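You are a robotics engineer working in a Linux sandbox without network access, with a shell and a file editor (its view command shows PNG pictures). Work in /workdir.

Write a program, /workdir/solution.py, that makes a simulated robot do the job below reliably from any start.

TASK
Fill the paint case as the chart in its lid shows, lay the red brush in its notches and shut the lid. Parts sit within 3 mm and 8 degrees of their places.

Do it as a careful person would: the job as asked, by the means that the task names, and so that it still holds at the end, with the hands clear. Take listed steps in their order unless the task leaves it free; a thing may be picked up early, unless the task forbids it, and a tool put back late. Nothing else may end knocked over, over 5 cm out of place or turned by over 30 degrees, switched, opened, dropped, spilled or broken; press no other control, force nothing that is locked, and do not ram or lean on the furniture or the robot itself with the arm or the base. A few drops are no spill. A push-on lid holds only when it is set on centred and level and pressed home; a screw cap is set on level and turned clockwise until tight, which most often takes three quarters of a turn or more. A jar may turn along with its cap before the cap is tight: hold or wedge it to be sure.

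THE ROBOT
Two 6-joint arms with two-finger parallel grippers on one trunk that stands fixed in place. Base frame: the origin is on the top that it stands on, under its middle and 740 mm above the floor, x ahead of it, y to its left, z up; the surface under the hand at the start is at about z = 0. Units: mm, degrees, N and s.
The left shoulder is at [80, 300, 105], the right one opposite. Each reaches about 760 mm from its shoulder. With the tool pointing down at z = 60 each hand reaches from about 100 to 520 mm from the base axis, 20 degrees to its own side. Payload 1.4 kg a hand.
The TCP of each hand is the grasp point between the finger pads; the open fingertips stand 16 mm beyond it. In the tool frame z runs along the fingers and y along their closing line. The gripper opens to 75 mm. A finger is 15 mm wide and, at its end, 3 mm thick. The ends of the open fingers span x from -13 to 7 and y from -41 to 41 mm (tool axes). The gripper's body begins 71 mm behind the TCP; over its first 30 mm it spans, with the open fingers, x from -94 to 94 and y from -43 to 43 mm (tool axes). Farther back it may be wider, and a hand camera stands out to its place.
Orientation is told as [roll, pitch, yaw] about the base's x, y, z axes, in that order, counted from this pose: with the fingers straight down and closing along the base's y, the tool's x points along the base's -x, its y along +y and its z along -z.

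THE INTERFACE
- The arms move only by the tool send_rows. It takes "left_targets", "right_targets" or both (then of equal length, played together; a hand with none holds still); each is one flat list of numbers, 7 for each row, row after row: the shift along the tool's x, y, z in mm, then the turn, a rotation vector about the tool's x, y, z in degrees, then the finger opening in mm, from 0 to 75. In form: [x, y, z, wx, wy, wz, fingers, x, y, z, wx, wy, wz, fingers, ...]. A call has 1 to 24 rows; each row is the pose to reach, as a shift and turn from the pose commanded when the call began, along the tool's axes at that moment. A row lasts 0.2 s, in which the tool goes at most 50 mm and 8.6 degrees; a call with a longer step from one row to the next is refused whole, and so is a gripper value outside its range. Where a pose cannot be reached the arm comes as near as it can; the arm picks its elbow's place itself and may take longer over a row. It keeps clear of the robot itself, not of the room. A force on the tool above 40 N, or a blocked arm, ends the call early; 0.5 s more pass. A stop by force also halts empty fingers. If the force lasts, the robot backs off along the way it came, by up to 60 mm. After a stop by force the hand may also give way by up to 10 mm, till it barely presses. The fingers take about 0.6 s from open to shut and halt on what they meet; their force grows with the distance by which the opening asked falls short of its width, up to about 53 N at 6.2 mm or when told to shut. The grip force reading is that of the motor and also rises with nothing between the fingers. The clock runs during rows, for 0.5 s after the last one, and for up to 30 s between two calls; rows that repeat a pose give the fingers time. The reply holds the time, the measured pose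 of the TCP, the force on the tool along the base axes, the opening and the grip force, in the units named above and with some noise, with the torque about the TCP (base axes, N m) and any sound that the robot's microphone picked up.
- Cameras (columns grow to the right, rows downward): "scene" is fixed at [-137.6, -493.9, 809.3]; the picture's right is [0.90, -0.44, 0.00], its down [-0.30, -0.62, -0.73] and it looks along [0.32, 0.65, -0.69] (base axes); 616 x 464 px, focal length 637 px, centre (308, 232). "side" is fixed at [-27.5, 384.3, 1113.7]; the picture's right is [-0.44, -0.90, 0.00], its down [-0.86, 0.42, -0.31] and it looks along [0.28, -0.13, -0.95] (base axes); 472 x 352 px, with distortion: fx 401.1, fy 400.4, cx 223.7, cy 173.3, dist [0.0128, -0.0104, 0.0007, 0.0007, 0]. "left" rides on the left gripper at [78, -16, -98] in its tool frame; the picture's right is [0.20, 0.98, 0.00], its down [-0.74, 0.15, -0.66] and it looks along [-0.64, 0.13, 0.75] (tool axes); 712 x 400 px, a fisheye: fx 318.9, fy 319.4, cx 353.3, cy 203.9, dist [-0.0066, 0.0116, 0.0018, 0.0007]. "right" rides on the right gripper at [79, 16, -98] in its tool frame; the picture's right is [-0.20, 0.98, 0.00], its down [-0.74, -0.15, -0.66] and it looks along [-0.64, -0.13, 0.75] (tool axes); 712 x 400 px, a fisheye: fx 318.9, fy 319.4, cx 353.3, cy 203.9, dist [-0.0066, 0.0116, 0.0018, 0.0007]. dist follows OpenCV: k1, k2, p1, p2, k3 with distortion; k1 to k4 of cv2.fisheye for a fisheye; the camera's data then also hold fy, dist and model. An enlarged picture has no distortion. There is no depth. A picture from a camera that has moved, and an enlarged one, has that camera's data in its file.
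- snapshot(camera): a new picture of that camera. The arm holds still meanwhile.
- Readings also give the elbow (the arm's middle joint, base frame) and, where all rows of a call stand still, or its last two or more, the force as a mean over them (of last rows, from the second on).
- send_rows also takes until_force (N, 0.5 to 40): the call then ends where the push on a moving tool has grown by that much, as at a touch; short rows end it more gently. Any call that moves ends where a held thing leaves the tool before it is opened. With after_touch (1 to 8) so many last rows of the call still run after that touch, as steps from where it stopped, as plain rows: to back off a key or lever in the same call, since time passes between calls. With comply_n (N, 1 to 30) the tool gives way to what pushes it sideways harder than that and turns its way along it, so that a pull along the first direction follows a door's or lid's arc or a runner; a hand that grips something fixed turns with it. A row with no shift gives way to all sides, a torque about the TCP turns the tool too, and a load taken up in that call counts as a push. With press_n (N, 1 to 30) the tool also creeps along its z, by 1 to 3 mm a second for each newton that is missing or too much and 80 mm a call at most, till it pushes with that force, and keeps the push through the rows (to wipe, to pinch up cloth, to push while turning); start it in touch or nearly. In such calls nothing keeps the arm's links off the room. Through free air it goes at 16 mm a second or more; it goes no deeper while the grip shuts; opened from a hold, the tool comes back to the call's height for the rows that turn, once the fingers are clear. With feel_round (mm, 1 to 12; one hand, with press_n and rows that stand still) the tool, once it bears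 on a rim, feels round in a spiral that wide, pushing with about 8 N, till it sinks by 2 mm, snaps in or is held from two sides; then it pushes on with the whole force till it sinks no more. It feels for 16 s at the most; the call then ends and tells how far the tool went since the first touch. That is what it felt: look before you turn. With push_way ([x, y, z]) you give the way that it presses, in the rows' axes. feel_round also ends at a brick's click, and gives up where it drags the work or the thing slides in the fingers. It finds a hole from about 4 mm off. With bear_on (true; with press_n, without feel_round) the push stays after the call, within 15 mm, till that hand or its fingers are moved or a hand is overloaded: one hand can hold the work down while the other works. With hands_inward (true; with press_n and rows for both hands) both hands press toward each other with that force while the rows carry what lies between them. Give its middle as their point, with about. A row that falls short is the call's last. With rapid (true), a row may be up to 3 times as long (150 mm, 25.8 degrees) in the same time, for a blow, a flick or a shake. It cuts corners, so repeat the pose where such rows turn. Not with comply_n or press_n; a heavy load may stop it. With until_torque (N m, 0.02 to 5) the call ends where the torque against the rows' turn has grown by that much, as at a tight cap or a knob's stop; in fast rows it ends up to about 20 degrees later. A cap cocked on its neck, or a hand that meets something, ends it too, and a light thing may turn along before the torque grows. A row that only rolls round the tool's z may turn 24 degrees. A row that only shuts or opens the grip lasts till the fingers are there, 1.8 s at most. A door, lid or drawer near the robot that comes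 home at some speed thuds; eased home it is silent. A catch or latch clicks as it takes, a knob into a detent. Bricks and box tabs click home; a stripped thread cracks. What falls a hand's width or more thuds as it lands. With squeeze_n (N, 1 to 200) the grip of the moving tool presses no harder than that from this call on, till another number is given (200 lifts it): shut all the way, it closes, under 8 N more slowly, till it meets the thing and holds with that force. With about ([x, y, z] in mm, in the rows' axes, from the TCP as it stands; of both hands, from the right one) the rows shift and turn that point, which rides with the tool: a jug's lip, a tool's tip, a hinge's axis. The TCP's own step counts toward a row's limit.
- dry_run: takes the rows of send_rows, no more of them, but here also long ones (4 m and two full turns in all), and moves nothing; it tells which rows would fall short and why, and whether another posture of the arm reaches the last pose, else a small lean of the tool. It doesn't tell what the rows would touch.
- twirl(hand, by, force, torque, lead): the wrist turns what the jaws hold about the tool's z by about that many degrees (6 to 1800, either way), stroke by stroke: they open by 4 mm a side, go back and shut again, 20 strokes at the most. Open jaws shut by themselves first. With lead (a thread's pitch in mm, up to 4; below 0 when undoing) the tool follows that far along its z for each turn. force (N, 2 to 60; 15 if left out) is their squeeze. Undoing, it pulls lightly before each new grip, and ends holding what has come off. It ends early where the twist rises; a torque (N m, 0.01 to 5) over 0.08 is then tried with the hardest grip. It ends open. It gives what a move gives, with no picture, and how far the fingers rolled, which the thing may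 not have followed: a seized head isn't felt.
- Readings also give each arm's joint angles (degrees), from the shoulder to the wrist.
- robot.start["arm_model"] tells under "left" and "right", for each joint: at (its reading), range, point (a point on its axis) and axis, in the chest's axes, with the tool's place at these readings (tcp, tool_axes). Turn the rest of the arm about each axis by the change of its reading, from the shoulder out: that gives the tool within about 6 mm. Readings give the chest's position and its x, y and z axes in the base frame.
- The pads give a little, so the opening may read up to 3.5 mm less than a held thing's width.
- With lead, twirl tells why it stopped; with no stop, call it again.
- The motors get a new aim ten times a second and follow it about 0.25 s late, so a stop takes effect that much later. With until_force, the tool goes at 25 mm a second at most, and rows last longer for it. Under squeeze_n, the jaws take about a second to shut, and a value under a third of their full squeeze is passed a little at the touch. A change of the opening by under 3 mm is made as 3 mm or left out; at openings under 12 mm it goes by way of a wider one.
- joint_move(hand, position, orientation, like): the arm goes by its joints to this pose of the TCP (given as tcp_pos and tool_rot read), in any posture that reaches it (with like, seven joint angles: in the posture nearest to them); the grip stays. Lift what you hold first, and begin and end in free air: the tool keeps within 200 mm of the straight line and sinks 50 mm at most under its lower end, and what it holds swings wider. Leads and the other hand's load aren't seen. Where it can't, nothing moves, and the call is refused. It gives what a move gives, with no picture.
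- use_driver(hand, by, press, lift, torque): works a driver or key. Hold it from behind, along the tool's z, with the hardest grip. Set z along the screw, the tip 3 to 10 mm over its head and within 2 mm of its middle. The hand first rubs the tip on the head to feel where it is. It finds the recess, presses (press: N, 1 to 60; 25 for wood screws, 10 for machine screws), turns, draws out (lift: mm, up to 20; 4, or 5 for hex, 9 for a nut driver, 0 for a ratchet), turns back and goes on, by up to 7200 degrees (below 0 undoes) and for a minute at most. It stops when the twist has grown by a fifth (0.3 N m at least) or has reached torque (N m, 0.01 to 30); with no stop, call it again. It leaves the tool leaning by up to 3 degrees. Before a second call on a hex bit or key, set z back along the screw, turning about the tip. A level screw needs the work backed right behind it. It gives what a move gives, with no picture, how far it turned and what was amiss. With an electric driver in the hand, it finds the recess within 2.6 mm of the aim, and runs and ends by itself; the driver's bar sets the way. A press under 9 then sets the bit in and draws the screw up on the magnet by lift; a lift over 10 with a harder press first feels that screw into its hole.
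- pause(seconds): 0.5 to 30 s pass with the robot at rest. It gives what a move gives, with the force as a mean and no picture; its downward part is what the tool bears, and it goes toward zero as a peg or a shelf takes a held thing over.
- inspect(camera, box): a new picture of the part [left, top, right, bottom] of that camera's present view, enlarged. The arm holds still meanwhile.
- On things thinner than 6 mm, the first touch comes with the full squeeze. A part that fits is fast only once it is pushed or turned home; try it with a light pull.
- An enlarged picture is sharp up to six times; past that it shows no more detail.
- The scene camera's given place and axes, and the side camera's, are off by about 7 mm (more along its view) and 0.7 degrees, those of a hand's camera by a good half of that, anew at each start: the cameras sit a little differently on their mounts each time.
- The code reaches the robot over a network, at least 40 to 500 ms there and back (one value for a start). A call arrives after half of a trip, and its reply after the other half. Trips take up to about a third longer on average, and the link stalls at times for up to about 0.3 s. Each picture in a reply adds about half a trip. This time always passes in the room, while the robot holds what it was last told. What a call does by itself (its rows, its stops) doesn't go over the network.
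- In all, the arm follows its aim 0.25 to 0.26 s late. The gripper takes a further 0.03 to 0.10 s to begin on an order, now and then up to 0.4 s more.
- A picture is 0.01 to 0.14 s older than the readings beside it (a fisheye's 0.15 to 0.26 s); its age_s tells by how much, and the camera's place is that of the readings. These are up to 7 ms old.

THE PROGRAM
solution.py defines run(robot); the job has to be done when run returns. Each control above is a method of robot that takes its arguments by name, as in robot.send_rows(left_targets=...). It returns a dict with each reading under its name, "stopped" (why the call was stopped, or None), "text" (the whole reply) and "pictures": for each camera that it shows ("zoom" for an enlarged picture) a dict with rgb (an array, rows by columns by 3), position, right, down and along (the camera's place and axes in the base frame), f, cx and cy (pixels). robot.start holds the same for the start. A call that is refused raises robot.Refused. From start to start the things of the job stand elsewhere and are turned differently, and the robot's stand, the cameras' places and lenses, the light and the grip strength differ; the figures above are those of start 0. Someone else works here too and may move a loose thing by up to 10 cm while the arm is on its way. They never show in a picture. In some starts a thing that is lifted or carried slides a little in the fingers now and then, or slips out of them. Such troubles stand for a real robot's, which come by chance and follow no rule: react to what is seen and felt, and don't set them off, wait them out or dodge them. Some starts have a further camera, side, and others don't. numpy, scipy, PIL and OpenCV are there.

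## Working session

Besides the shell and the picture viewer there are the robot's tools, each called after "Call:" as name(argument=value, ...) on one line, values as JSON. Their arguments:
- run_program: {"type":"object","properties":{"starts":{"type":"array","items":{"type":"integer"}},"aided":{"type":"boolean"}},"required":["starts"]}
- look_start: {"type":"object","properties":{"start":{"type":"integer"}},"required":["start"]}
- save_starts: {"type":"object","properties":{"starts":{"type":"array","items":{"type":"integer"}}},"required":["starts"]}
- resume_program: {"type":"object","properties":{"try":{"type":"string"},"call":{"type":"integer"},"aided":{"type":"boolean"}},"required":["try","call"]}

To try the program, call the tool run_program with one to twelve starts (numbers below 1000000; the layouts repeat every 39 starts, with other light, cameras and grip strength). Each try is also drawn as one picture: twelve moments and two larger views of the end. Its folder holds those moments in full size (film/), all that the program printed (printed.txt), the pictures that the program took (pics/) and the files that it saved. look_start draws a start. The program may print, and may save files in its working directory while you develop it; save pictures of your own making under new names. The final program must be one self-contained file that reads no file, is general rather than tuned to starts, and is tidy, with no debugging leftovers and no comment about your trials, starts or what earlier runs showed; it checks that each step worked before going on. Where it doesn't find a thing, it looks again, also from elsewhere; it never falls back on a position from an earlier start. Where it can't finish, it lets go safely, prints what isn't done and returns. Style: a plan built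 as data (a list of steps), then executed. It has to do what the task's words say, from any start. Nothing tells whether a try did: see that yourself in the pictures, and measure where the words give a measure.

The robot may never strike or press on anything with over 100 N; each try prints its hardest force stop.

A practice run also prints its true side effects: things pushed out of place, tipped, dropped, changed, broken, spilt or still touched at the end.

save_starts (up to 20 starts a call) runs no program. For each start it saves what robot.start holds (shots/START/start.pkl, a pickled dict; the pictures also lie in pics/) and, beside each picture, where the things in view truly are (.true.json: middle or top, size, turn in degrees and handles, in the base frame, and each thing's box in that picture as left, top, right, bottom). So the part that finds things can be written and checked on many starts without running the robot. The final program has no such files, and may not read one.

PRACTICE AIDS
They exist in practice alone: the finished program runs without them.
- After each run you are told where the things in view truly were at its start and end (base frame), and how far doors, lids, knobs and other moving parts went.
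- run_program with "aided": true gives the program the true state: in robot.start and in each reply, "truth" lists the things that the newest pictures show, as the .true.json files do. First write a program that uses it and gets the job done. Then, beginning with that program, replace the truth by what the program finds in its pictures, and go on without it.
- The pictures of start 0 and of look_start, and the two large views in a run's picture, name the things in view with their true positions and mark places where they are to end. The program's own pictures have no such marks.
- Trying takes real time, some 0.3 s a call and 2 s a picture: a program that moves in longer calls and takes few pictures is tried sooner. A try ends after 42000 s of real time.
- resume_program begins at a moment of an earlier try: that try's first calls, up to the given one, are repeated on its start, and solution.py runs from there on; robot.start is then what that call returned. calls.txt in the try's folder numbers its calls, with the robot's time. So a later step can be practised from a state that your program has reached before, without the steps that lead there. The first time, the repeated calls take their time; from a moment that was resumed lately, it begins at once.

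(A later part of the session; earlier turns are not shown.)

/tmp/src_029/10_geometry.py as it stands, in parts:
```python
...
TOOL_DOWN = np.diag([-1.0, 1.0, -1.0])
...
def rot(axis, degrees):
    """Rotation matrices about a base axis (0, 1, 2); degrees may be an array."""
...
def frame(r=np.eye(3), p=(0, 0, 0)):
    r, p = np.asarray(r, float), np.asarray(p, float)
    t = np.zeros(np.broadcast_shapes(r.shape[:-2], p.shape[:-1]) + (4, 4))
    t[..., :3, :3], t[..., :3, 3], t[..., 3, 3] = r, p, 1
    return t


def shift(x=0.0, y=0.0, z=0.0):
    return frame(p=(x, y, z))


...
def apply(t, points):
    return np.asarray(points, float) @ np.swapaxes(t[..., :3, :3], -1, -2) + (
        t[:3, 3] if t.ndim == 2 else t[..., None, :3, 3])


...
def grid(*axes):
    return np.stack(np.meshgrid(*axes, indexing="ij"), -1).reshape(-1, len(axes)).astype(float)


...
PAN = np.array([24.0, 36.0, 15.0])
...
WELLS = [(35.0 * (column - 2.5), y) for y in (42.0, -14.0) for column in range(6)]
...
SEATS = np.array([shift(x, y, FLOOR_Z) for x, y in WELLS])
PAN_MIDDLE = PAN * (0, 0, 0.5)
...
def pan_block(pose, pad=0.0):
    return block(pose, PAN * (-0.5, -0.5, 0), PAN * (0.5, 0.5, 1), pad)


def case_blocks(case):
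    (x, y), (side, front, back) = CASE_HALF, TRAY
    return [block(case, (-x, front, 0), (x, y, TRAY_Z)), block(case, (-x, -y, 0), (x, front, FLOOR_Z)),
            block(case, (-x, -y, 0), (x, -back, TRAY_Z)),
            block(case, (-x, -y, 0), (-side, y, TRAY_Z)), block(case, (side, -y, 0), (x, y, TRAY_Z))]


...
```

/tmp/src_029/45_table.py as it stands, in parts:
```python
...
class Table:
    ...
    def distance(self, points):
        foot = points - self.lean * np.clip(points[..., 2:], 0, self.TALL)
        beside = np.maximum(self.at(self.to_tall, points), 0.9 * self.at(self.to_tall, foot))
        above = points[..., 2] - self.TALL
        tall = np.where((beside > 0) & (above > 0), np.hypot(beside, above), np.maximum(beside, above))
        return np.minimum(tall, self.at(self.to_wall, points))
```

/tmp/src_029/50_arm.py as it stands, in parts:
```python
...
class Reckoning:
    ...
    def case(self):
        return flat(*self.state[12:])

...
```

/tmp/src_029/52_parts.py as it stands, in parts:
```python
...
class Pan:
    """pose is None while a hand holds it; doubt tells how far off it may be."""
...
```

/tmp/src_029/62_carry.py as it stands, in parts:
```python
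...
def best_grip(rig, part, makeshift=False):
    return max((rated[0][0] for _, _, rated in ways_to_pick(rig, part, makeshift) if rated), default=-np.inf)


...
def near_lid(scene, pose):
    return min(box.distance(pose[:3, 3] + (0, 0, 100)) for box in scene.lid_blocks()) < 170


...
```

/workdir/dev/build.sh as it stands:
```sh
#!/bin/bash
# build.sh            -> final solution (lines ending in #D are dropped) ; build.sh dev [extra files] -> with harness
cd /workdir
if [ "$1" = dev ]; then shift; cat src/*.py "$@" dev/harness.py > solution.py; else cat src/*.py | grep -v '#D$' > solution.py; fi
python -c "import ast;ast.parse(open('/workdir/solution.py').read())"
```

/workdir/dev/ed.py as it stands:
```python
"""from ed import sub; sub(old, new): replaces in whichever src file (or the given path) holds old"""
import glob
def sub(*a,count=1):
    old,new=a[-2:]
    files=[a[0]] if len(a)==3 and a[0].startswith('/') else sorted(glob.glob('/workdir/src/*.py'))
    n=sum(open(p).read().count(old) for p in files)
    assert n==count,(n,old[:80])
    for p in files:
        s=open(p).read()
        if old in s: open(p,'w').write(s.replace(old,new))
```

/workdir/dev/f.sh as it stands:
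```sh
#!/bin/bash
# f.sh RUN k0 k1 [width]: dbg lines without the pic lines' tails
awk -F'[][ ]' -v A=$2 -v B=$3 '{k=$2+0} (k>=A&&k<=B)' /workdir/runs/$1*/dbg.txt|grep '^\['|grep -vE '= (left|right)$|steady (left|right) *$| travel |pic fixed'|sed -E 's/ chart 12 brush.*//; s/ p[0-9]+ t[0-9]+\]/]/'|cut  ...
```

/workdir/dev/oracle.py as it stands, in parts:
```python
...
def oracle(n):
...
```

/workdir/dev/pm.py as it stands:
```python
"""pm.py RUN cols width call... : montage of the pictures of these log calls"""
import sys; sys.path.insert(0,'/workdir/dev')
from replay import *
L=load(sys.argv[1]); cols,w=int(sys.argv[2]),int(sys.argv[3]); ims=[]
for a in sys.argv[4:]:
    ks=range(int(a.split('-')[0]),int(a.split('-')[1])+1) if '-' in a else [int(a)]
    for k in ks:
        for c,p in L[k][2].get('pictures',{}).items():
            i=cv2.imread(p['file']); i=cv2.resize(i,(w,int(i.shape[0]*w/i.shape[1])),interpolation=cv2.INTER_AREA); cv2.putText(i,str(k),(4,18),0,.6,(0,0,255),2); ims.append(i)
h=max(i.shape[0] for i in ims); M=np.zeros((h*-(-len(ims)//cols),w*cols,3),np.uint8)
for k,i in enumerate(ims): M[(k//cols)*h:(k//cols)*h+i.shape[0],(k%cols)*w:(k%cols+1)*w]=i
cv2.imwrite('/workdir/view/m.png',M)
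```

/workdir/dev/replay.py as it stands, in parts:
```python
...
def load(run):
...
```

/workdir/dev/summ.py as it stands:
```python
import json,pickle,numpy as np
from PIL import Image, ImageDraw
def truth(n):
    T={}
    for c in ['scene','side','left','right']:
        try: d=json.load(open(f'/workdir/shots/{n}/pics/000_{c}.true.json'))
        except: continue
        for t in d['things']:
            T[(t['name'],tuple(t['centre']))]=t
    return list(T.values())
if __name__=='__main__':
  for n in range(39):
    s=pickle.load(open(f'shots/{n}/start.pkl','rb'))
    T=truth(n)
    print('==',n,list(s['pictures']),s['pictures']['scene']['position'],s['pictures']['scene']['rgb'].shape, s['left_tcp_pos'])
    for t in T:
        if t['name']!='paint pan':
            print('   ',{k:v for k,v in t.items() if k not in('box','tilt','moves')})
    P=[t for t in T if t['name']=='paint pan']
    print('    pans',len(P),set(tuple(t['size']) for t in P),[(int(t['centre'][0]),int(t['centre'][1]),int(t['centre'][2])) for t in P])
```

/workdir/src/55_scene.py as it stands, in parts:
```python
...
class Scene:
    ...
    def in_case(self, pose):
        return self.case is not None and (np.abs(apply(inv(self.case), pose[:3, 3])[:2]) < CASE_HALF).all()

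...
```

```bash
cd /workdir
grep -E '!!|fallen\?|SOUND|lodged' runs/029_start47/dbg.txt | cut -c1-120 | head -40; dev/f.sh 029 195 215 150 | head -30
```

```text
[42 p23 t96]    !!SABOTAGE end (385 -27 37 y81 t0)
[44 p23 t101]    !! Setback the pan left the right hand
[49 p26 t112]   fallen? 0.89 (392 -24 5 y61 t11) (391 -22 12 y61 t11)
[77 p37 t166]    lodged 0 [ 0.   0.9  0.2  1.8 -0.8 -0.5]
[106 p48 t218]    lodged 1 [-0.5 -0.2 -0.5  0.2  0.9 -0.2]
[117 p51 t241]    !!SABOTAGE mid (398 -29 39 y62 t0)
[119 p51 t246]    !! Setback the pan left the right hand
[122 p53 t250]   fallen? 0.87 (384 -23 15 y50 t9) (384 -24 23 y50 t9)
[145 p62 t293]    lodged 2 [-0.9  0.4 -0.6  0.   0.4  0.2]
[172 p73 t343]    lodged 1 [-0.1  1.3 -0.7  0.7 -0.7 -0.9]
[172 p73 t343]    lodged 2 [ 0.2  1.4 -0.4  0.6 -0.  -0.1]
[172 p73 t343]    lodged 3 [ 0.   0.1 -0.   0.5 -0.1 -0.5]
[185 p77 t369]    !!SABOTAGE harsh (401 -27 63 y77 t54)
[187 p77 t374]    !! Setback the pan left the right hand
[190 p79 t376]   fallen? 0.75 (409 -38 3 y50 t20) None
[190 p79 t376]   fallen? 0.68 (407 -43 13 y53 t12) (407 -44 19 y53 t12)
[191 p80 t376]   fallen? 0.76 (407 -43 12 y53 t10) (407 -45 20 y53 t10)
[191 p80 t376]   fallen? 0.76 (407 -43 13 y53 t10) (407 -44 20 y53 t10)
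[191 p80 t376]   fallen? 0.74 (407 -43 12 y53 t10) (407 -44 20 y53 t10)
[195 p83 t391]   fallen? 0.91 (270 73 8 y-119 t1) (268 69 15 y-119 t0)
[195 p83 t391]   fallen? 0.84 (270 71 13 y-119 t9) (268 67 15 y-119 t0)
[195 p83 t391]   fallen? 0.84 (270 71 13 y-119 t9) (268 67 15 y-119 t0)
[195 p83 t391]   fallen? 0.67 (270 71 13 y-113 t11) (266 67 15 y-113 t0)
[207 p92 t426]   fallen? 0.81 (271 71 17 y-117 t10) (269 69 15 y-117 t0)
[207 p92 t426]   fallen? 0.77 (271 75 10 y-122 t4) (271 70 15 y-122 t0)
[207 p92 t426]   fallen? 0.72 (272 74 13 y-120 t9) (270 69 15 y-120 t0)
[207 p92 t426]   fallen? 0.71 (273 75 10 y-117 t8) (270 69 15 y-117 t0)
[207 p92 t426]   fallen? 0.67 (265 62 7 y79 t76) (265 62 12 y63 t90)
[207 p92 t426]   fallen? 0.67 (265 62 7 y80 t76) (265 62 12 y63 t90)
[207 p92 t426]   fallen? 0.64 (265 59 10 y68 t76) (266 62 12 y62 t90)
[207 p92 t426]   fallen? 0.49 (270 70 12 y-117 t21) (270 71 15 y-117 t0)
[210 p94 t439]   fallen? 1.09 (403 -41 21 y54 t29) (404 -39 18 y54 t29)
[212 p95 t451]   !! Awkward the lid cannot be held aside
[214 p96 t469]   !! Awkward the lid cannot be held aside
[216 p97 t484]   !! Awkward the lid cannot be held aside
[218 p98 t501]   !! Awkward the lid cannot be held aside
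[220 p99 t519]   !! Awkward the lid cannot be held aside
[222 p100 t539]   !! Awkward the lid cannot be held aside
[195]   fallen? 0.91 (270 73 8 y-119 t1) (268 69 15 y-119 t0)
[195]   fallen? 0.84 (270 71 13 y-119 t9) (268 67 15 y-119 t0)
[195]   fallen? 0.84 (270 71 13 y-119 t9) (268 67 15 y-119 t0)
[195]   fallen? 0.67 (270 71 13 y-113 t11) (266 67 15 y-113 t0)
[195]   view 230 0.9
[197]    pic right case ('0.88', (14, 0)) pans 7 as 7
[199]   view 230 0.9
[201]    pic right case ('0.88', (11, 0)) pans 7 as 7
[203]   view 230 0.9
[205]    pic right case ('0.76', (12, 0)) pans 7 as 7
[207]   fallen? 0.81 (271 71 17 y-117 t10) (269 69 15 y-117 t0)
[207]   fallen? 0.77 (271 75 10 y-122 t4) (271 70 15 y-122 t0)
[207]   fallen? 0.72 (272 74 13 y-120 t9) (270 69 15 y-120 t0)
[207]   fallen? 0.71 (273 75 10 y-117 t8) (270 69 15 y-117 t0)
[207]   fallen? 0.67 (265 62 7 y79 t76) (265 62 12 y63 t90)
[207]   fallen? 0.67 (265 62 7 y80 t76) (265 62 12 y63 t90)
[207]   fallen? 0.64 (265 59 10 y68 t76) (266 62 12 y62 t90)
[207]   fallen? 0.49 (270 70 12 y-117 t21) (270 71 15 y-117 t0)
[207]   view 230 0.9
[209]    pic right case ('0.87', (12, 0)) pans 7 as 7
[210]   fallen? 1.09 (403 -41 21 y54 t29) (404 -39 18 y54 t29)
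[210] attempt fill well 5 of the back row
[210]  is_in_after_all 4 = False
[210]  look_where_it_fell 
[210]  look_round [] 2 
[210]  move_aside pan(404 -39 18 y54 t29) 
[210]  view
[212]   pic left case ('0.84', (13, 0)) pans 8 as 8
[212]  look_round [] 2 
[212]  move_aside pan(404 -39 18 y54 t29) 
```

View /workdir/runs/029_start47/film.png

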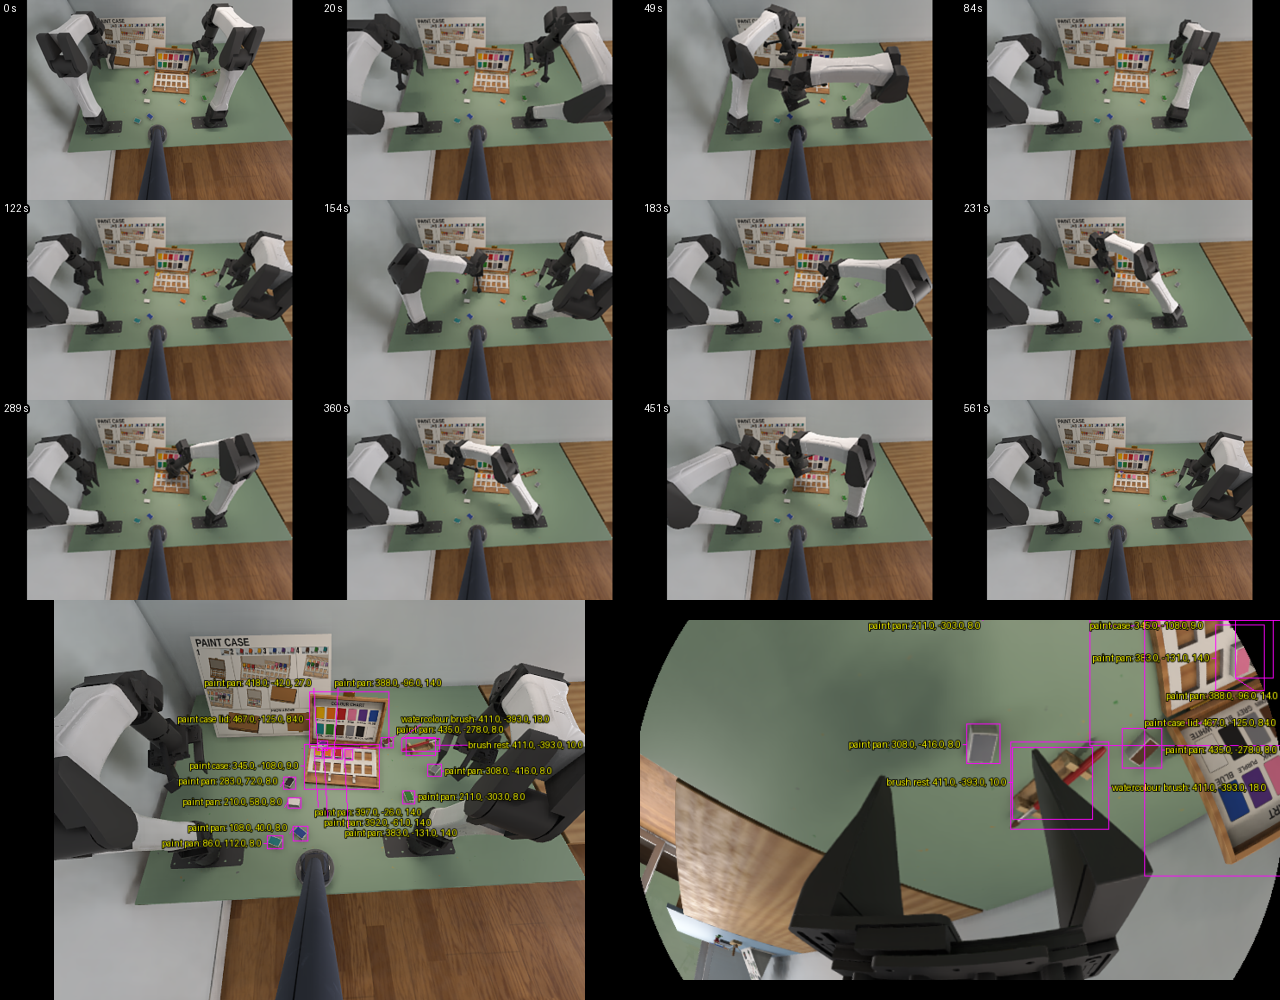

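```bash
cd /workdir/dev; export OMP_NUM_THREADS=1; cat > t31.py <<'E'
import oracle as O, sys
from lib import *
import lib
G=vars(lib)
def trial(n,rng):
    rig=O.oracle(n); sc=rig.scene; out=[]
    for t in range(14):
        m=rng.integers(0,12); sc.filled={k:None for k in range(m)}
        at=np.r_[WELLS[m]+rng.normal(0,14,2),0]; at[1]=min(at[1],62)
        tilt=rng.uniform(0,30); pose=sc.case@frame(rot(2,rng.uniform(0,360))@rot(0,tilt)@rot(2,rng.choice([0,90])+rng.normal(0,15)),at+(0,0,45))
        boxes=case_blocks(sc.case)+[pan_block(sc.case@SEATS[k]) for k in sc.filled]
        P=grid(*np.linspace(-.5,.5,7)*PAN[:,None])+PAN_MIDDLE
        while min(b.distance(apply(pose,P)).min() for b in boxes)>0.3: pose=shift(z=-.5)@pose
        pan=Pan(pose,5,[(1,np.ones(3))]); sc.pans.append(pan)
        out.append((best_grip(rig,pan),best_grip(rig,pan,True))); sc.pans.pop()
    return np.array(out)
R=np.vstack([trial(n,np.random.default_rng(n)) for n in (1,3,5,8,12,13,21,33)])
print((R>-np.inf).mean(0),(R>0).mean(0))
E
python t31.py
```

```text
[0.98 1.  ] [0.98 0.99]
```

```bash
cd /workdir; export OMP_NUM_THREADS=1; cat > /tmp/e.py <<'E'
import sys; sys.path.insert(0,'/workdir/dev')
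from ed import sub
sub('''    return (part.pose is not None and near_lid(rig.scene, part.pose)
            and best_grip(rig, part) < 0 and best_grip(rig, part, makeshift=True) < 2)
''','''    return (part.pose is not None and beside_lid(rig.scene, part.pose)
            and best_grip(rig, part) < 0 and best_grip(rig, part, makeshift=True) < 2)
''')
sub('''def is_trapped(rig, part):
''','''def beside_lid(scene, pose):
    return near_lid(scene, pose) and not scene.in_case(pose)


def is_trapped(rig, part):
''')
sub("elif n > 0 and near_lid(scene, part.pose):","elif n > 0 and beside_lid(scene, part.pose):")
E
python /tmp/e.py; dev/build.sh dev; rm -rf /tmp/src_030; cp -r src /tmp/src_030
```

```text
(no output)
```

Call:
run_program(starts=[52,71,41], aided=true)

```text
start 52: the program ran to its end; ended at 985 s after 565 calls; force stops 0; side effects: none; picture: runs/030_start52/film.png
truly, at the start (base frame, mm): paint case middle [354.0, 224.0, 9.0], turned 170.0 degrees; paint pan middle [333.0, 30.0, 8.0], turned 62.0 degrees; paint pan middle [180.0, 325.0, 8.0], turned 93.0 degrees; paint pan middle [207.0, 433.0, 8.0], turned 131.0 degrees; paint pan middle [233.0, -117.0, 8.0], turned 109.0 degrees; paint pan middle [240.0, 371.0, 8.0], turned -44.0 degrees; paint pan middle [285.0, 578.0, 8.0], turned -1.0 degrees; paint pan middle [207.0, 586.0, 8.0], turned -144.0 degrees; paint pan middle [84.0, -16.0, 8.0], turned -101.0 degrees; paint pan middle [60.0, -80.0, 8.0], turned 101.0 degrees; paint pan middle [299.0, -62.0, 8.0], turned 13.0 degrees; paint pan middle [121.0, 188.0, 8.0], turned -158.0 degrees; paint pan middle [209.0, 530.0, 8.0], turned -114.0 degrees; watercolour brush middle [433.0, -33.0, 18.0], turned -73.0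 degrees; paint case lid middle [333.0, 103.0, 84.0], turned to 112.0 degrees (shut 0.0, open 112.0); brush rest middle [433.0, -33.0, 10.0], turned -73.0 degrees
truly, at the end (base frame, mm): paint case middle [353.0, 226.0, 9.0], turned 170.0 degrees; paint pan middle [433.0, 172.0, 14.0], turned 170.0 degrees; paint pan middle [398.0, 178.0, 14.0], turned 169.0 degrees; paint pan middle [364.0, 184.0, 14.0], turned -10.0 degrees; paint pan middle [329.0, 190.0, 14.0], turned 170.0 degrees; paint pan middle [295.0, 196.0, 14.0], turned -10.0 degrees; paint pan middle [261.0, 202.0, 14.0], turned -10.0 degrees; paint pan middle [442.0, 227.0, 14.0], turned 169.0 degrees; paint pan middle [408.0, 233.0, 14.0], turned -10.0 degrees; paint pan middle [374.0, 239.0, 14.0], turned -10.0 degrees; paint pan middle [339.0, 245.0, 14.0], turned -10.0 degrees; paint pan middle [305.0, 251.0, 14.0], turned 169.0 degrees; paint pan middle [270.0, 257.0, 14.0], turned 170.0 degrees; watercolour brush middle [363.0, 283.0, 15.0], turned 170.0 degrees; paint case lid middle [354.0, 229.0, 25.0], turned to -0.0 degrees (shut 0.0, open 112.0); leaflet middle [446.0, 588.0, 133.0], turned -94.0 degrees
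truly, parts that move: paint case lid turns from 0 (shut) to 112 (open) degrees: 112 at the start, -0 to 112 on the way, -0 at the end
fill well 1 of the back row: no clear way for the left arm
fill well 1 of the back row: the pan was not where it had been
The case is filled, the brush laid in and the lid shut.
calls 566 pics 212 clock 985.0 real 1428 robot 1200

start 71: the program ran to its end; ended at 1271 s after 663 calls; force stops 0; side effects: none; picture: runs/030_start71/film.png
truly, at the start (base frame, mm): paint case middle [338.0, 206.0, 9.0], turned -179.0 degrees; paint pan middle [202.0, 45.0, 8.0], turned 35.0 degrees; paint pan middle [335.0, -102.0, 8.0], turned 112.0 degrees; paint pan middle [218.0, 489.0, 8.0], turned 108.0 degrees; paint pan middle [221.0, -25.0, 8.0], turned -77.0 degrees; paint pan middle [212.0, 558.0, 8.0], turned -13.0 degrees; paint pan middle [421.0, 462.0, 8.0], turned -51.0 degrees; paint pan middle [281.0, 417.0, 8.0], turned 60.0 degrees; paint pan middle [593.0, 62.0, 8.0], turned -108.0 degrees; paint pan middle [187.0, -226.0, 8.0], turned -83.0 degrees; paint pan middle [283.0, -3.0, 8.0], turned 55.0 degrees; paint pan middle [194.0, 430.0, 8.0], turned -32.0 degrees; paint pan middle [337.0, 534.0, 8.0], turned 29.0 degrees; watercolour brush middle [432.0, -97.0, 18.0], turned -69.0 degrees; brush rest middle [432.0, -97.0, 10.0], turned -69.0 degrees; paint case lid middle [341.0, 83.0, 84.0], turned to 112.0 degrees (shut 0.0, open 112.0)
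truly, at the end (base frame, mm): paint case middle [338.0, 210.0, 9.0], turned -180.0 degrees; paint pan middle [425.0, 171.0, 14.0], turned -179.0 degrees; paint pan middle [390.0, 170.0, 14.0], turned -180.0 degrees; paint pan middle [355.0, 170.0, 14.0], turned 0.0 degrees; paint pan middle [321.0, 170.0, 14.0], turned -180.0 degrees; paint pan middle [285.0, 170.0, 14.0], turned 0.0 degrees; paint pan middle [250.0, 169.0, 14.0], turned -180.0 degrees; paint pan middle [425.0, 227.0, 14.0], turned 1.0 degrees; paint pan middle [390.0, 226.0, 14.0], turned -180.0 degrees; paint pan middle [355.0, 226.0, 14.0], turned 0.0 degrees; paint pan middle [320.0, 226.0, 14.0], turned 0.0 degrees; paint pan middle [285.0, 225.0, 14.0], turned 0.0 degrees; paint pan middle [250.0, 225.0, 14.0], turned 0.0 degrees; watercolour brush middle [338.0, 270.0, 15.0], turned -180.0 degrees; paint case lid middle [338.0, 212.0, 25.0], turned to -0.0 degrees (shut 0.0, open 112.0); brush rest middle [434.0, -97.0, 10.0], turned -70.0 degrees
truly, parts that move: paint case lid turns from 0 (shut) to 112 (open) degrees: 112 at the start, -0 to 112 on the way, -0 at the end
fill well 4 of the back row: the pan was not where it had been
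fill well 2 of the front row: the pan was not where it had been
fill well 2 of the front row: the pan did not go into its well
lay the brush in its notches: the brush was not where it had been
The case is filled, the brush laid in and the lid shut.
calls 664 pics 257 clock 1271.3 real 1740 robot 1490

start 41: the program ran to its end; ended at 534 s after 169 calls; force stops 0; side effects: pb yellow is still touched; picture: runs/030_start41/film.png
truly, at the start (base frame, mm): paint case middle [242.0, 110.0, 9.0], turned -126.0 degrees; paint pan middle [-110.0, -28.0, 8.0], turned -140.0 degrees; paint pan middle [166.0, -50.0, 8.0], turned 24.0 degrees; paint pan middle [501.0, 393.0, 8.0], turned 77.0 degrees; paint pan middle [15.0, -98.0, 8.0], turned 43.0 degrees; paint pan middle [478.0, 454.0, 8.0], turned -42.0 degrees; paint pan middle [439.0, 100.0, 8.0], turned 79.0 degrees; paint pan middle [295.0, 330.0, 8.0], turned 22.0 degrees; paint pan middle [106.0, -24.0, 8.0], turned -20.0 degrees; paint pan middle [21.0, 89.0, 8.0], turned -78.0 degrees; paint pan middle [232.0, -270.0, 8.0], turned 102.0 degrees; paint pan middle [532.0, 340.0, 8.0], turned 176.0 degrees; paint pan middle [354.0, 431.0, 8.0], turned 83.0 degrees; watercolour brush middle [194.0, -160.0, 18.0], turned -132.0 degrees; brush rest middle [194.0, -160.0, 10.0], turned -132.0 degrees; paint case lid middle [342.0, 38.0, 84.0], turned to 112.0 degrees (shut 0.0, open 112.0)
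truly, at the end (base frame, mm): paint case middle [239.0, 110.0, 9.0], turned -127.0 degrees; paint pan middle [-316.0, 104.0, 73.0], turned -1.0 degrees; paint pan middle [166.0, -50.0, 8.0], turned 24.0 degrees; paint pan middle [501.0, 393.0, 8.0], turned 77.0 degrees; paint pan middle [15.0, -98.0, 8.0], turned 43.0 degrees; paint pan middle [478.0, 454.0, 8.0], turned -42.0 degrees; paint pan middle [216.0, 301.0, 8.0], turned -110.0 degrees; paint pan middle [295.0, 330.0, 8.0], turned 22.0 degrees; paint pan middle [106.0, -24.0, 8.0], turned -20.0 degrees; paint pan middle [21.0, 89.0, 8.0], turned -78.0 degrees; paint pan middle [232.0, -270.0, 8.0], turned 102.0 degrees; paint pan middle [532.0, 340.0, 8.0], turned 176.0 degrees; paint pan middle [354.0, 431.0, 8.0], turned 83.0 degrees; watercolour brush middle [194.0, -160.0, 18.0], turned -132.0 degrees; paint case lid middle [338.0, 36.0, 84.0], turned to 112.0 degrees (shut 0.0, open 112.0)
truly, parts that move: paint case lid turns from 0 (shut) to 112 (open) degrees: 112 at the start, 50.6 to 112 on the way, 112 at the end
fill well 1 of the back row: the pan was not where it had been
fill well 1 of the back row: no clear way for the left arm
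fill well 1 of the back row: the pan is not of the colour that it seemed
fill well 1 of the back row: the pan was not where it had been
fill well 1 of the back row: the pan was not where it had been
fill well 1 of the back row: the right arm fell short of its aim
fill well 1 of the back row: the right arm fell short of its aim
fill well 1 of the back row: the right arm fell short of its aim
fill well 1 of the back row: the right arm fell short of its aim
Not done: fill well 1 of the back row; fill well 2 of the back row; fill well 3 of the back row; fill well 4 of the back row; fill well 5 of the back row; fill well 6 of the back row; fill well 1 of the front row; fill well 2 of the front row; fill well 3 of the front row; fill well 4 of the front row; fill well 5 of the front row; fill well 6 of the front row; lay the brush in its notches; shut the lid
draw the hands back: the right arm fell short of its aim
draw the hands back: the right arm fell short of its aim
draw the hands back: the right arm fell short of its aim
calls 170 pics 79 clock 533.9 real 663 robot 471
```

```bash
cd /workdir
grep '^\[' runs/030_start41/dbg.txt | grep -vE ' travel |pic fixed|is_in_after|look_where|look_round \[\] 2|= (left|right)$' | sed -E 's/ chart 12 brush.*//; s/ p[0-9]+ t[0-9]+\]/]/' | cut -c1-170 | awk -F'[][]' '$2>=75' | head -90
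```

```text
[75]    pic left case None pans 12 as 12
[75]  steady left
[77]   pic left case None pans 12 as 12
[78]  leave_lid_open Fork(right 90 -1   55.0)
[78]   turn_lid Fork(right 90 -1   55.0) 112.0 
[83]   pic right case ('0.76', (7, 0)) pans 12 as 12
[83] attempt fill well 1 of the back row
[83]  pick pan(-114 -30 0 y39 t0) Move(18.2 right w36 (-7 0 24 y180 t30) ->(319 154 6 y54 t0))
[85]   pic right case None pans 13 as 12
[85]   !! Moved the pan was not where it had been
[85]  steady left 
[85]  steady right
[87]   pic right case None pans 13 as 12
[87] attempt fill well 1 of the back row
[87]  pick pan(-122 46 0 y38 t0) Move(23.5 left w36 (-1 0 24 y-0 t10) ->(319 154 6 y-126 t0))
[89]    !! Blocked no clear way for the left arm
[89]  steady left 
[89]  steady right 
[89] attempt fill well 1 of the back row
[89]  pick pan(-122 46 0 y38 t0) Move(21.5 left w36 (-1 0 24 y-0 t10) ->(319 154 6 y-126 t0))
[92]   pic left case None pans 13 as 12
[93]   colour [1.   0.7  0.09] [1.05 0.75 0.08] 3.10290011736272
[95]   colour [1.1  0.76 0.12] [1.   0.7  0.09] 3.942339590373083
[95]   close [ 1.5  1.8  2.4 -0.3  1.8 -0.4] [-1.2  0.1  1.2  0.2  0.6  3.5]
[95]   !! Setback the pan is not of the colour that it seemed
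[95]  steady left
[97]   pic left case None pans 13 as 12
[97]  steady right 
[97] attempt fill well 1 of the back row
[97]  pick pan(-114 -30 0 y39 t0) Move(18.0 right w36 (-7 0 24 y180 t30) ->(319 154 6 y54 t0))
[101]   pic right case None pans 13 as 12
[102]   !! Moved the pan was not where it had been
[102]  steady left 
[102]  steady right
[104]   pic right case None pans 12 as 12
[104]   view 230 0.9
[107]    pic right case None pans 12 as 12
[109]   view 230 0.9
[111]    pic left case ('0.81', (8, 0)) pans 12 as 12
[113]   view 230 0.9
[116]    pic right case ('0.89', (5, 0)) pans 12 as 12
[117]   fallen? 0.84 (-124 46 5 y39 t2) (-124 49 0 y39 t0)
[117]   fallen? 0.84 (-124 46 4 y39 t2) (-124 49 0 y39 t0)
[117]   fallen? 0.84 (-124 46 4 y39 t2) (-124 49 0 y39 t0)
[117]   fallen? 0.84 (-124 46 4 y39 t2) (-124 49 0 y39 t0)
[117]   fallen? 0.80 (-124 46 4 y38 t2) (-124 48 0 y38 t0)
[118]   view 230 0.9
[120]    pic left case None pans 12 as 12
[121]   fallen? 0.87 (-127 41 4 y39 t1) (-131 37 0 y39 t0)
[121]   fallen? 0.87 (-127 41 4 y39 t1) (-130 37 0 y39 t0)
[121]   fallen? 0.87 (-127 41 4 y39 t1) (-130 37 0 y39 t0)
[121]   fallen? 0.87 (-127 41 4 y39 t1) (-130 37 0 y39 t0)
[121]   fallen? 0.53 (-132 35 1 y39 t19) (-130 38 0 y39 t0)
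[122]   view 230 0.9
[124]    pic left case ('0.74', (11, 0)) pans 12 as 12
[126]   view 230 0.9
[129]    pic right case None pans 12 as 12
[131]   view 230 0.9
[133]    pic left case None pans 12 as 12
[134]   fallen? 0.80 (-126 39 1 y39 t1) (-127 39 0 y39 t0)
[134]   fallen? 0.75 (-126 39 1 y39 t1) (-127 38 0 y39 t0)
[134]   fallen? 0.75 (-127 37 -0 y39 t2) (-127 38 0 y39 t0)
[134]   fallen? 0.74 (-128 37 -0 y39 t3) (-127 38 0 y39 t0)
[134]   fallen? 0.68 (-127 39 2 y39 t2) (-127 38 0 y39 t0)
[135] attempt fill well 1 of the back row
[135]  pick pan(-129 47 0 y39 t0) Move(17.4 right w36 (-8 0 23 y180 t40) ->(318 155 6 y53 t0))
[139]   pic right case None pans 12 as 12
[141]   !! Moved the pan was not where it had been
[141]  steady left 
[141]  steady right
[143]   pic right case None pans 11 as 11
[143]   view 230 0.9
[146]    pic right case None pans 11 as 11
[148]   view 230 0.9
[150]    pic left case ('0.77', (9, 0)) pans 11 as 11
[151]   fallen? 0.80 (-125 42 2 y39 t1) (-125 39 0 y39 t0)
[151] attempt fill well 1 of the back row
[151]  pick pan(-125 39 0 y39 t0) Move(17.4 right w36 (-8 0 23 y180 t40) ->(318 156 6 y53 t0))
[155]   pic right case ('0.65', (19, 2)) pans 12 as 12
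[157]   colour [1.19 0.79 0.14] [1.04 0.73 0.09] 4.278891504270823
[157]   close [ 4.  -2.9  2.1  0.5  0.1  0.1] [ 0.2  1.1  0.6  1.  -2.2 -0. ]
[159]   down [-1.7  0.9 -0.7 -0.  -0.1  0.1]
[161]  seat_pan right 0
[162]    !! Setback the right arm fell short of its aim
[162]  steady left 
[162]  steady right 
[162] attempt fill well 1 of the back row
[162]  seat_pan right 0
[163]    !! Setback the right arm fell short of its aim
[163]  steady left 
```

View /workdir/runs/030_start41/film.png

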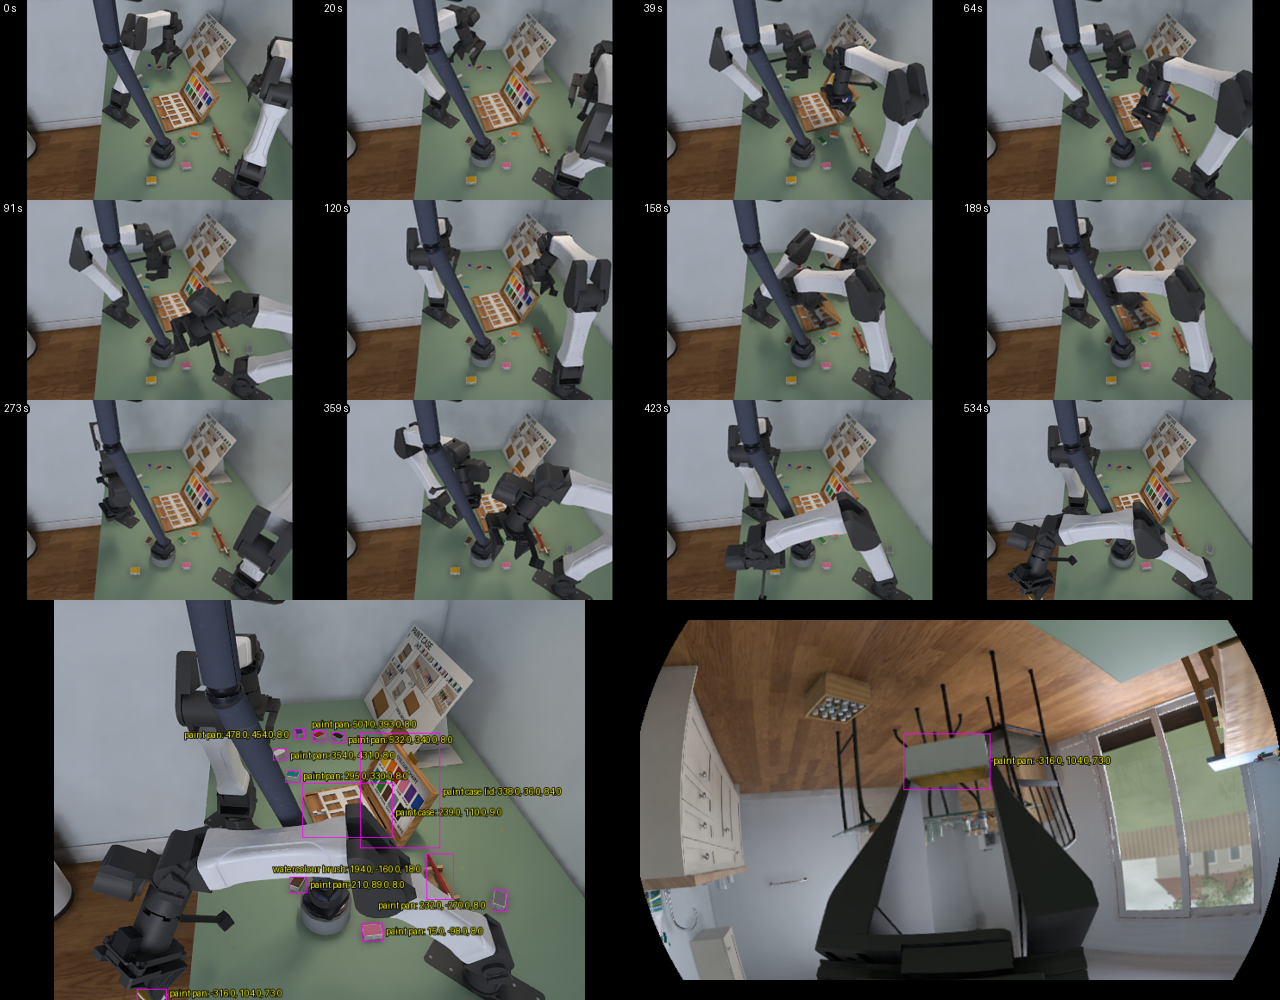

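```bash
cd /workdir; export OMP_NUM_THREADS=1; cat > /tmp/q.py <<'E'
import sys; sys.path.insert(0,'/workdir/dev')
from replay import load
from lib import *
L=load('30_41')
def T(r,s='right'):
    a,b,c=r[s+'_tool_rot']; return frame(rot(2,c)@rot(1,b)@rot(0,a)@TOOL_DOWN,r[s+'_tcp_pos'])
for k in range(152,170):
    n,a,r=L[k][:3]
    if n!='send_rows': continue
    t=a.get('right_targets')
    print(k,t and len(t)//7,t and np.round(t[-7:]).astype(int), np.round(r['right_tcp_pos']).astype(int), np.round(r['right_tool_rot']).astype(int), np.round(r['right_joint angles']).astype(int), r['clock'], r.get('stopped'))
print(L[162][2].get('text','')[:700])
E
python /tmp/q.py; grep -n "TRUNK\|POSTS" src/10_geometry.py src/40_models.py; sed -n '/^POSTS/,/^$/p;/^TRUNK/,/^$/p' src/10_geometry.py;  sed -n '/^LINK_BALLS/,/^def joint_room/p' src/10_geometry.py | head -90
```

```text
152 None None [ 62 -78  91] [30 12 75] [ 69  10   0 110  75  61  -6] 467.8 None
153 24 [134 260 -23 -25 -36 -83  52] [-171 -119  268] [ 25 -66 135] [123 -34   0 120  32  54  -6] 477.4 None
154 19 [ 133 -186   84   98    7   68   52] [-138   36   84] [  2 -37  38] [130  25   0  85  70 127  92] 482.2 None
156 8 [25  2 34  0  0  0 52] [-140   39   40] [  2 -37  37] [130  27   0  92  61 127  92] 487.0 None
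158 6 [-7 -1 -4 -1 -1  0 52] [-139   41   50] [  4 -38  36] [130  26   0  92  60 128  92] 490.2 None
159 4 [10  0 13  0  0  0 52] [-137   42   34] [  4 -38  36] [130  26   0  95  57 128  92] 491.9 None
160 2 [0 0 0 0 0 0 0] [-137   42   33] [  4 -38  36] [130  27   0  95  57 128  91] 494.1 None
161 4 [-20   1 -26   0   0   0   0] [-137   39   64] [  3 -38  37] [130  25   0  90  63 128  91] 495.9 None
162 24 [-269  -79  168   -9   -3  -11    0] [-143   61   70] [  4 -38  38] [129  28   0  85  63 128  88] 498.3 None
163 24 [  33 -147  -69  -56    0  -66    0] [-156   71   81] [  4 -39  47] [129  26   0  85  58 128  77] 502.2 None
164 24 [ 41 157 -80 -66  -3 -66   0] [-329  107  128] [  6 -50 139] [130  32   0  75  24  77  -5] 514.4 None
165 24 [  58 -234 -239   19   -4    7    0] [-344  140  162] [  9 -56 148] [126  41   0  55  32  63 -14] 516.2 None
166 24 [ 183 -164 -278   31    3   10    0] [-344  140  162] [  9 -56 148] [126  41   0  55  32  63 -14] 520.1 None
167 24 [  99 -120 -204   10    5   -3    0] [-321  106  113] [   0  -48 -180] [125  46   0  51  51  52 -44] 529.6 None
168 24 [ 309   70 -307   34    2   30    0] [-321  106  113] [   0  -48 -180] [125  46   0  51  51  52 -44] 531.5 None
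169 24 [ 286   78 -275   28    2   25    0] [-321  106  113] [   0  -48 -180] [125  46   0  51  51  52 -44] 533.9 None

src/10_geometry.py:330:POSTS = [Rod((0, 0, -20), (0, 0, 8), 52), Rod((0, 0, 30), (0, 0, 70), 38), Rod((0, 0, 90), (-190, 0, 635), 20),
src/10_geometry.py:334:TRUNK = POSTS[:3] + [stand for y in (-300, 300) for stand in (
POSTS = [Rod((0, 0, -20), (0, 0, 8), 52), Rod((0, 0, 30), (0, 0, 70), 38), Rod((0, 0, 90), (-190, 0, 635), 20),
         Rod((60, 300, 0), (70, 300, 105), 46), Rod((60, -300, 0), (70, -300, 105), 46)]
FOOT_PLATES = [block(flat(60, y, 0), (-40, -102, 0), (40, 102, 6)) for y in (-300, 300)]
# The arms refuse to bring a hand nearer to their stands than this.
TRUNK = POSTS[:3] + [stand for y in (-300, 300) for stand in (
TRUNK = POSTS[:3] + [stand for y in (-300, 300) for stand in (
    block(flat(60, y, 0), (-23, -97, 0), (23, 97, 46), 18), Rod((60, y, 95), (60, y, 105), 70),
    block(flat(60, y, 0), (-23, -97, 0), (23, 97, 46), 18), Rod((60, y, 95), (60, y, 105), 70),
    Rod((60, y, 0), (60, y, 165), 50))]
    Rod((60, y, 0), (60, y, 165), 50))]
LINK_BALLS = (
    balls(line((0, 0, 90), (0, 0, UPPER_ARM), 45), 44),
    np.vstack([balls((0, 0, 40), 50), balls(line((50, 0, 60), (200, 0, 60), 40), 38),
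               balls((FOREARM[0], 0, FOREARM[1]), 50)]),
    np.vstack([balls([(45, 0, 0), (74, 0, 0)], 40), balls([(72, 0, 50), (72, 0, 78)], 43)]),
)
# A finger's sections: z, its front and back x, and its thickness there.
FINGER = np.array([(15.5, 6.8, -5, 2.2), (6, 7, -12.5, 4), (-4, 7, -20.5, 6), (-15, 7.5, -30, 8.5), (-27, 11, -50, 14),
                   (-37, 13, -72, 18), (-45, 14, -96, 22), (-58, 15, -96, 26), (-70, 15, -96, 26)], float)
FINGER_POINTS = np.vstack([line((front, y, z), (back, y, z), 6 if z > 0 else 22)
                           for z, front, back, thick in FINGER for y in ((0, thick) if z > -20 else (thick,))])


def hand_balls(side, opening):
    fingers = [(FINGER_POINTS + (0, opening / 2, 0)) * (1, s, 1) for s in (1, -1)]
    camera = np.array([86.0, -17.0 * SIDE[side], -106.0])
    return np.vstack([
        balls(fingers, 0),
        balls(grid((-82, -44, -6), (-32, 0, 32), (-68,)), 15),
        balls((-84, 0, -88), 20),
        balls(line((-44, 0, -85), (-44, 0, -160), 25), 32),
        balls(line((0, camera[1] / 3, -108), camera, 18), 9),
        balls(camera, 21),
    ])


def arm_balls(side, q, opening, load=None):
    """Centres and radii of balls that enclose the arm; load is more balls in the tool frame."""
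    hand = hand_balls(side, opening)
    parts = LINK_BALLS + (hand if load is None else np.vstack([hand, load]),)
    centres = [apply(t, part[:, :3]) for t, part in zip(links_of(side, q), parts)]
    return np.concatenate(centres, -2), np.concatenate([part[:, 3] for part in parts])


# ---------------------------------------------------------------------------
# Obstacles
# ---------------------------------------------------------------------------

@dataclass
class Box:
    pose: np.ndarray
    half: np.ndarray
    pad: float = 0.0

    @property
    def top(self):
        return self.pose[2, 3] + np.abs(self.pose[2, :3]) @ self.half + self.pad

    def distance(self, points):
        d = np.abs(apply(inv(self.pose), points)) - self.half
        return norm(np.maximum(d, 0)) + np.minimum(d.max(-1), 0) - self.pad

    def blocks(self, points, eye):
        """Whether the box stands between the points and the eye."""
        start, end = apply(inv(self.pose), points), apply(inv(self.pose), eye)
        way = np.where(np.abs(end - start) < 1e-9, 1e-9, end - start)
        reach = (self.half + self.pad) * np.sign(way)
        enters, leaves = ((-reach - start) / way).max(-1), ((reach - start) / way).min(-1)
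        return (enters < leaves) & (leaves > 0) & (enters < 1)

    def corners(self):
        return apply(self.pose, grid(*[(-1, 1)] * 3) * (self.half + self.pad))


@dataclass
class Rod:
    a: np.ndarray
    b: np.ndarray
    radius: float

    @property
    def top(self):
        return max(self.a[2], self.b[2]) + self.radius

    def distance(self, points):
        axis = np.subtract(self.b, self.a)
        along = np.clip((points - self.a) @ axis / (axis @ axis), 0, 1)
        return norm(points - self.a - along[..., None] * axis) - self.radius


def block(pose, low, high, pad=0.0):
    low, high = np.array(low, float), np.array(high, float)
    return Box(pose @ shift(*(low + high) / 2), (high - low) / 2, pad)


def in_sight(points, eye, boxes):
    seen = np.ones(np.shape(points)[:-1], bool)
    for box in boxes:
        seen = seen & ~box.blocks(points, eye)
    return seen
```

```bash
cd /workdir; export OMP_NUM_THREADS=1; python dev/pm.py 30_41 3 480 85 101 102 139 141 157 && echo ok; dev/f.sh 030_start41 135 143 200 | head -20; for r in 52 71; do echo == $r; grep -E '!!|SOUND|STOP|load |fallen\?' runs/030_start$r/dbg.txt | cut -c1-130; done
```

```text
ok
[135] attempt fill well 1 of the back row
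[135]  is_in_after_all 0 = False
[135]  look_where_it_fell 
[135]  pick pan(-129 47 0 y39 t0) Move(17.4 right w36 (-8 0 23 y180 t40) ->(318 155 6 y53 t0))
[139]   pic right case None pans 12 as 12
[141]   !! Moved the pan was not where it had been
[143]   pic right case None pans 11 as 11
[143]  look_where_it_fell
[143]   view 230 0.9
== 52
[55 p28 t106]     !! Blocked no clear way for the left arm
[60 p30 t124]    !! Moved the pan was not where it had been
[71 p34 t143]      load 0.32/138 slipped 0.56/144 [ 0.7 -1.4 -1.6 -1.5  1.1  0.5]
[119 p50 t230]      load 0.35/138 slipped 0.65/128 [  3.3   0.2   2.2  -1.4 -10.2  -2. ]
[197 p79 t360]     load 0.74/122 slipped 0.75/122 [ 0.1 -0.   0.4  0.1 -0.1  0.1]
[369 p145 t658]     load 0.79/122 slipped 0.79/122 [-0.8 -0.1  1.2 -0.2 -0.5  0.1]
[388 p151 t695]     !! Blocked no clear way for the left arm
[391 p152 t718]      load 0.66/118 slipped 0.78/120 [ 0.4  1.6 -1.6  4.   0.6  0.4]
[411 p158 t747]     load 0.80/99 slipped 0.78/99 [-0.3  0.3 -0.1 -0.6  0.3  0.1]
[439 p169 t790]     load 0.73/85 slipped 0.87/84 [ 1.5 -0.1  1.3 -0.  -3.4 -0.8]
[560 p210 t975]     SOUND heard: thud
== 71
[66 p34 t151]      load 0.16/141 slipped 0.28/141 [-1.3  0.1 -2.  -0.   9.3  0.5]
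[116 p52 t249]     load 0.79/120 slipped 0.80/117 [-0.3 -0.   0.2  0.5  0.6  0.1]
[168 p73 t340]   !! Moved the pan was not where it had been
[177 p79 t353]   fallen? 1.07 (227 24 3 y98 t1) (228 24 0 y98 t0)
[192 p83 t398]      load 0.68/98 slipped 0.80/99 [-0.  -0.3  5.9 -3.  -0.2  0.4]
[214 p90 t446]     load 0.75/111 slipped 0.75/111 [ 0.2 -0.1 -0.1  0.1 -0.6  0.1]
[318 p128 t641]     !! Moved the pan was not where it had been
[326 p130 t660]   !! Awkward the lid cannot be held aside
[338 p134 t690]      load 0.66/92 slipped 0.80/96 [-0.8 -3.6  0.9  0.2  0.1 -1.1]
[421 p167 t803]   !! Awkward the pan did not go into its well
[562 p223 t1060]     load 0.69/82 slipped 0.78/80 [ 4.3 -0.1  4.2 -0.1 -8.1 -0.2]
[564 p224 t1065]     load 0.30/80 slipped 0.79/82 [ 1.1 -0.1  0.6 -0.3  2.3 -0.2]
[589 p235 t1105]   !! Moved the brush was not where it had been
[658 p255 t1257]     SOUND heard: thud
```

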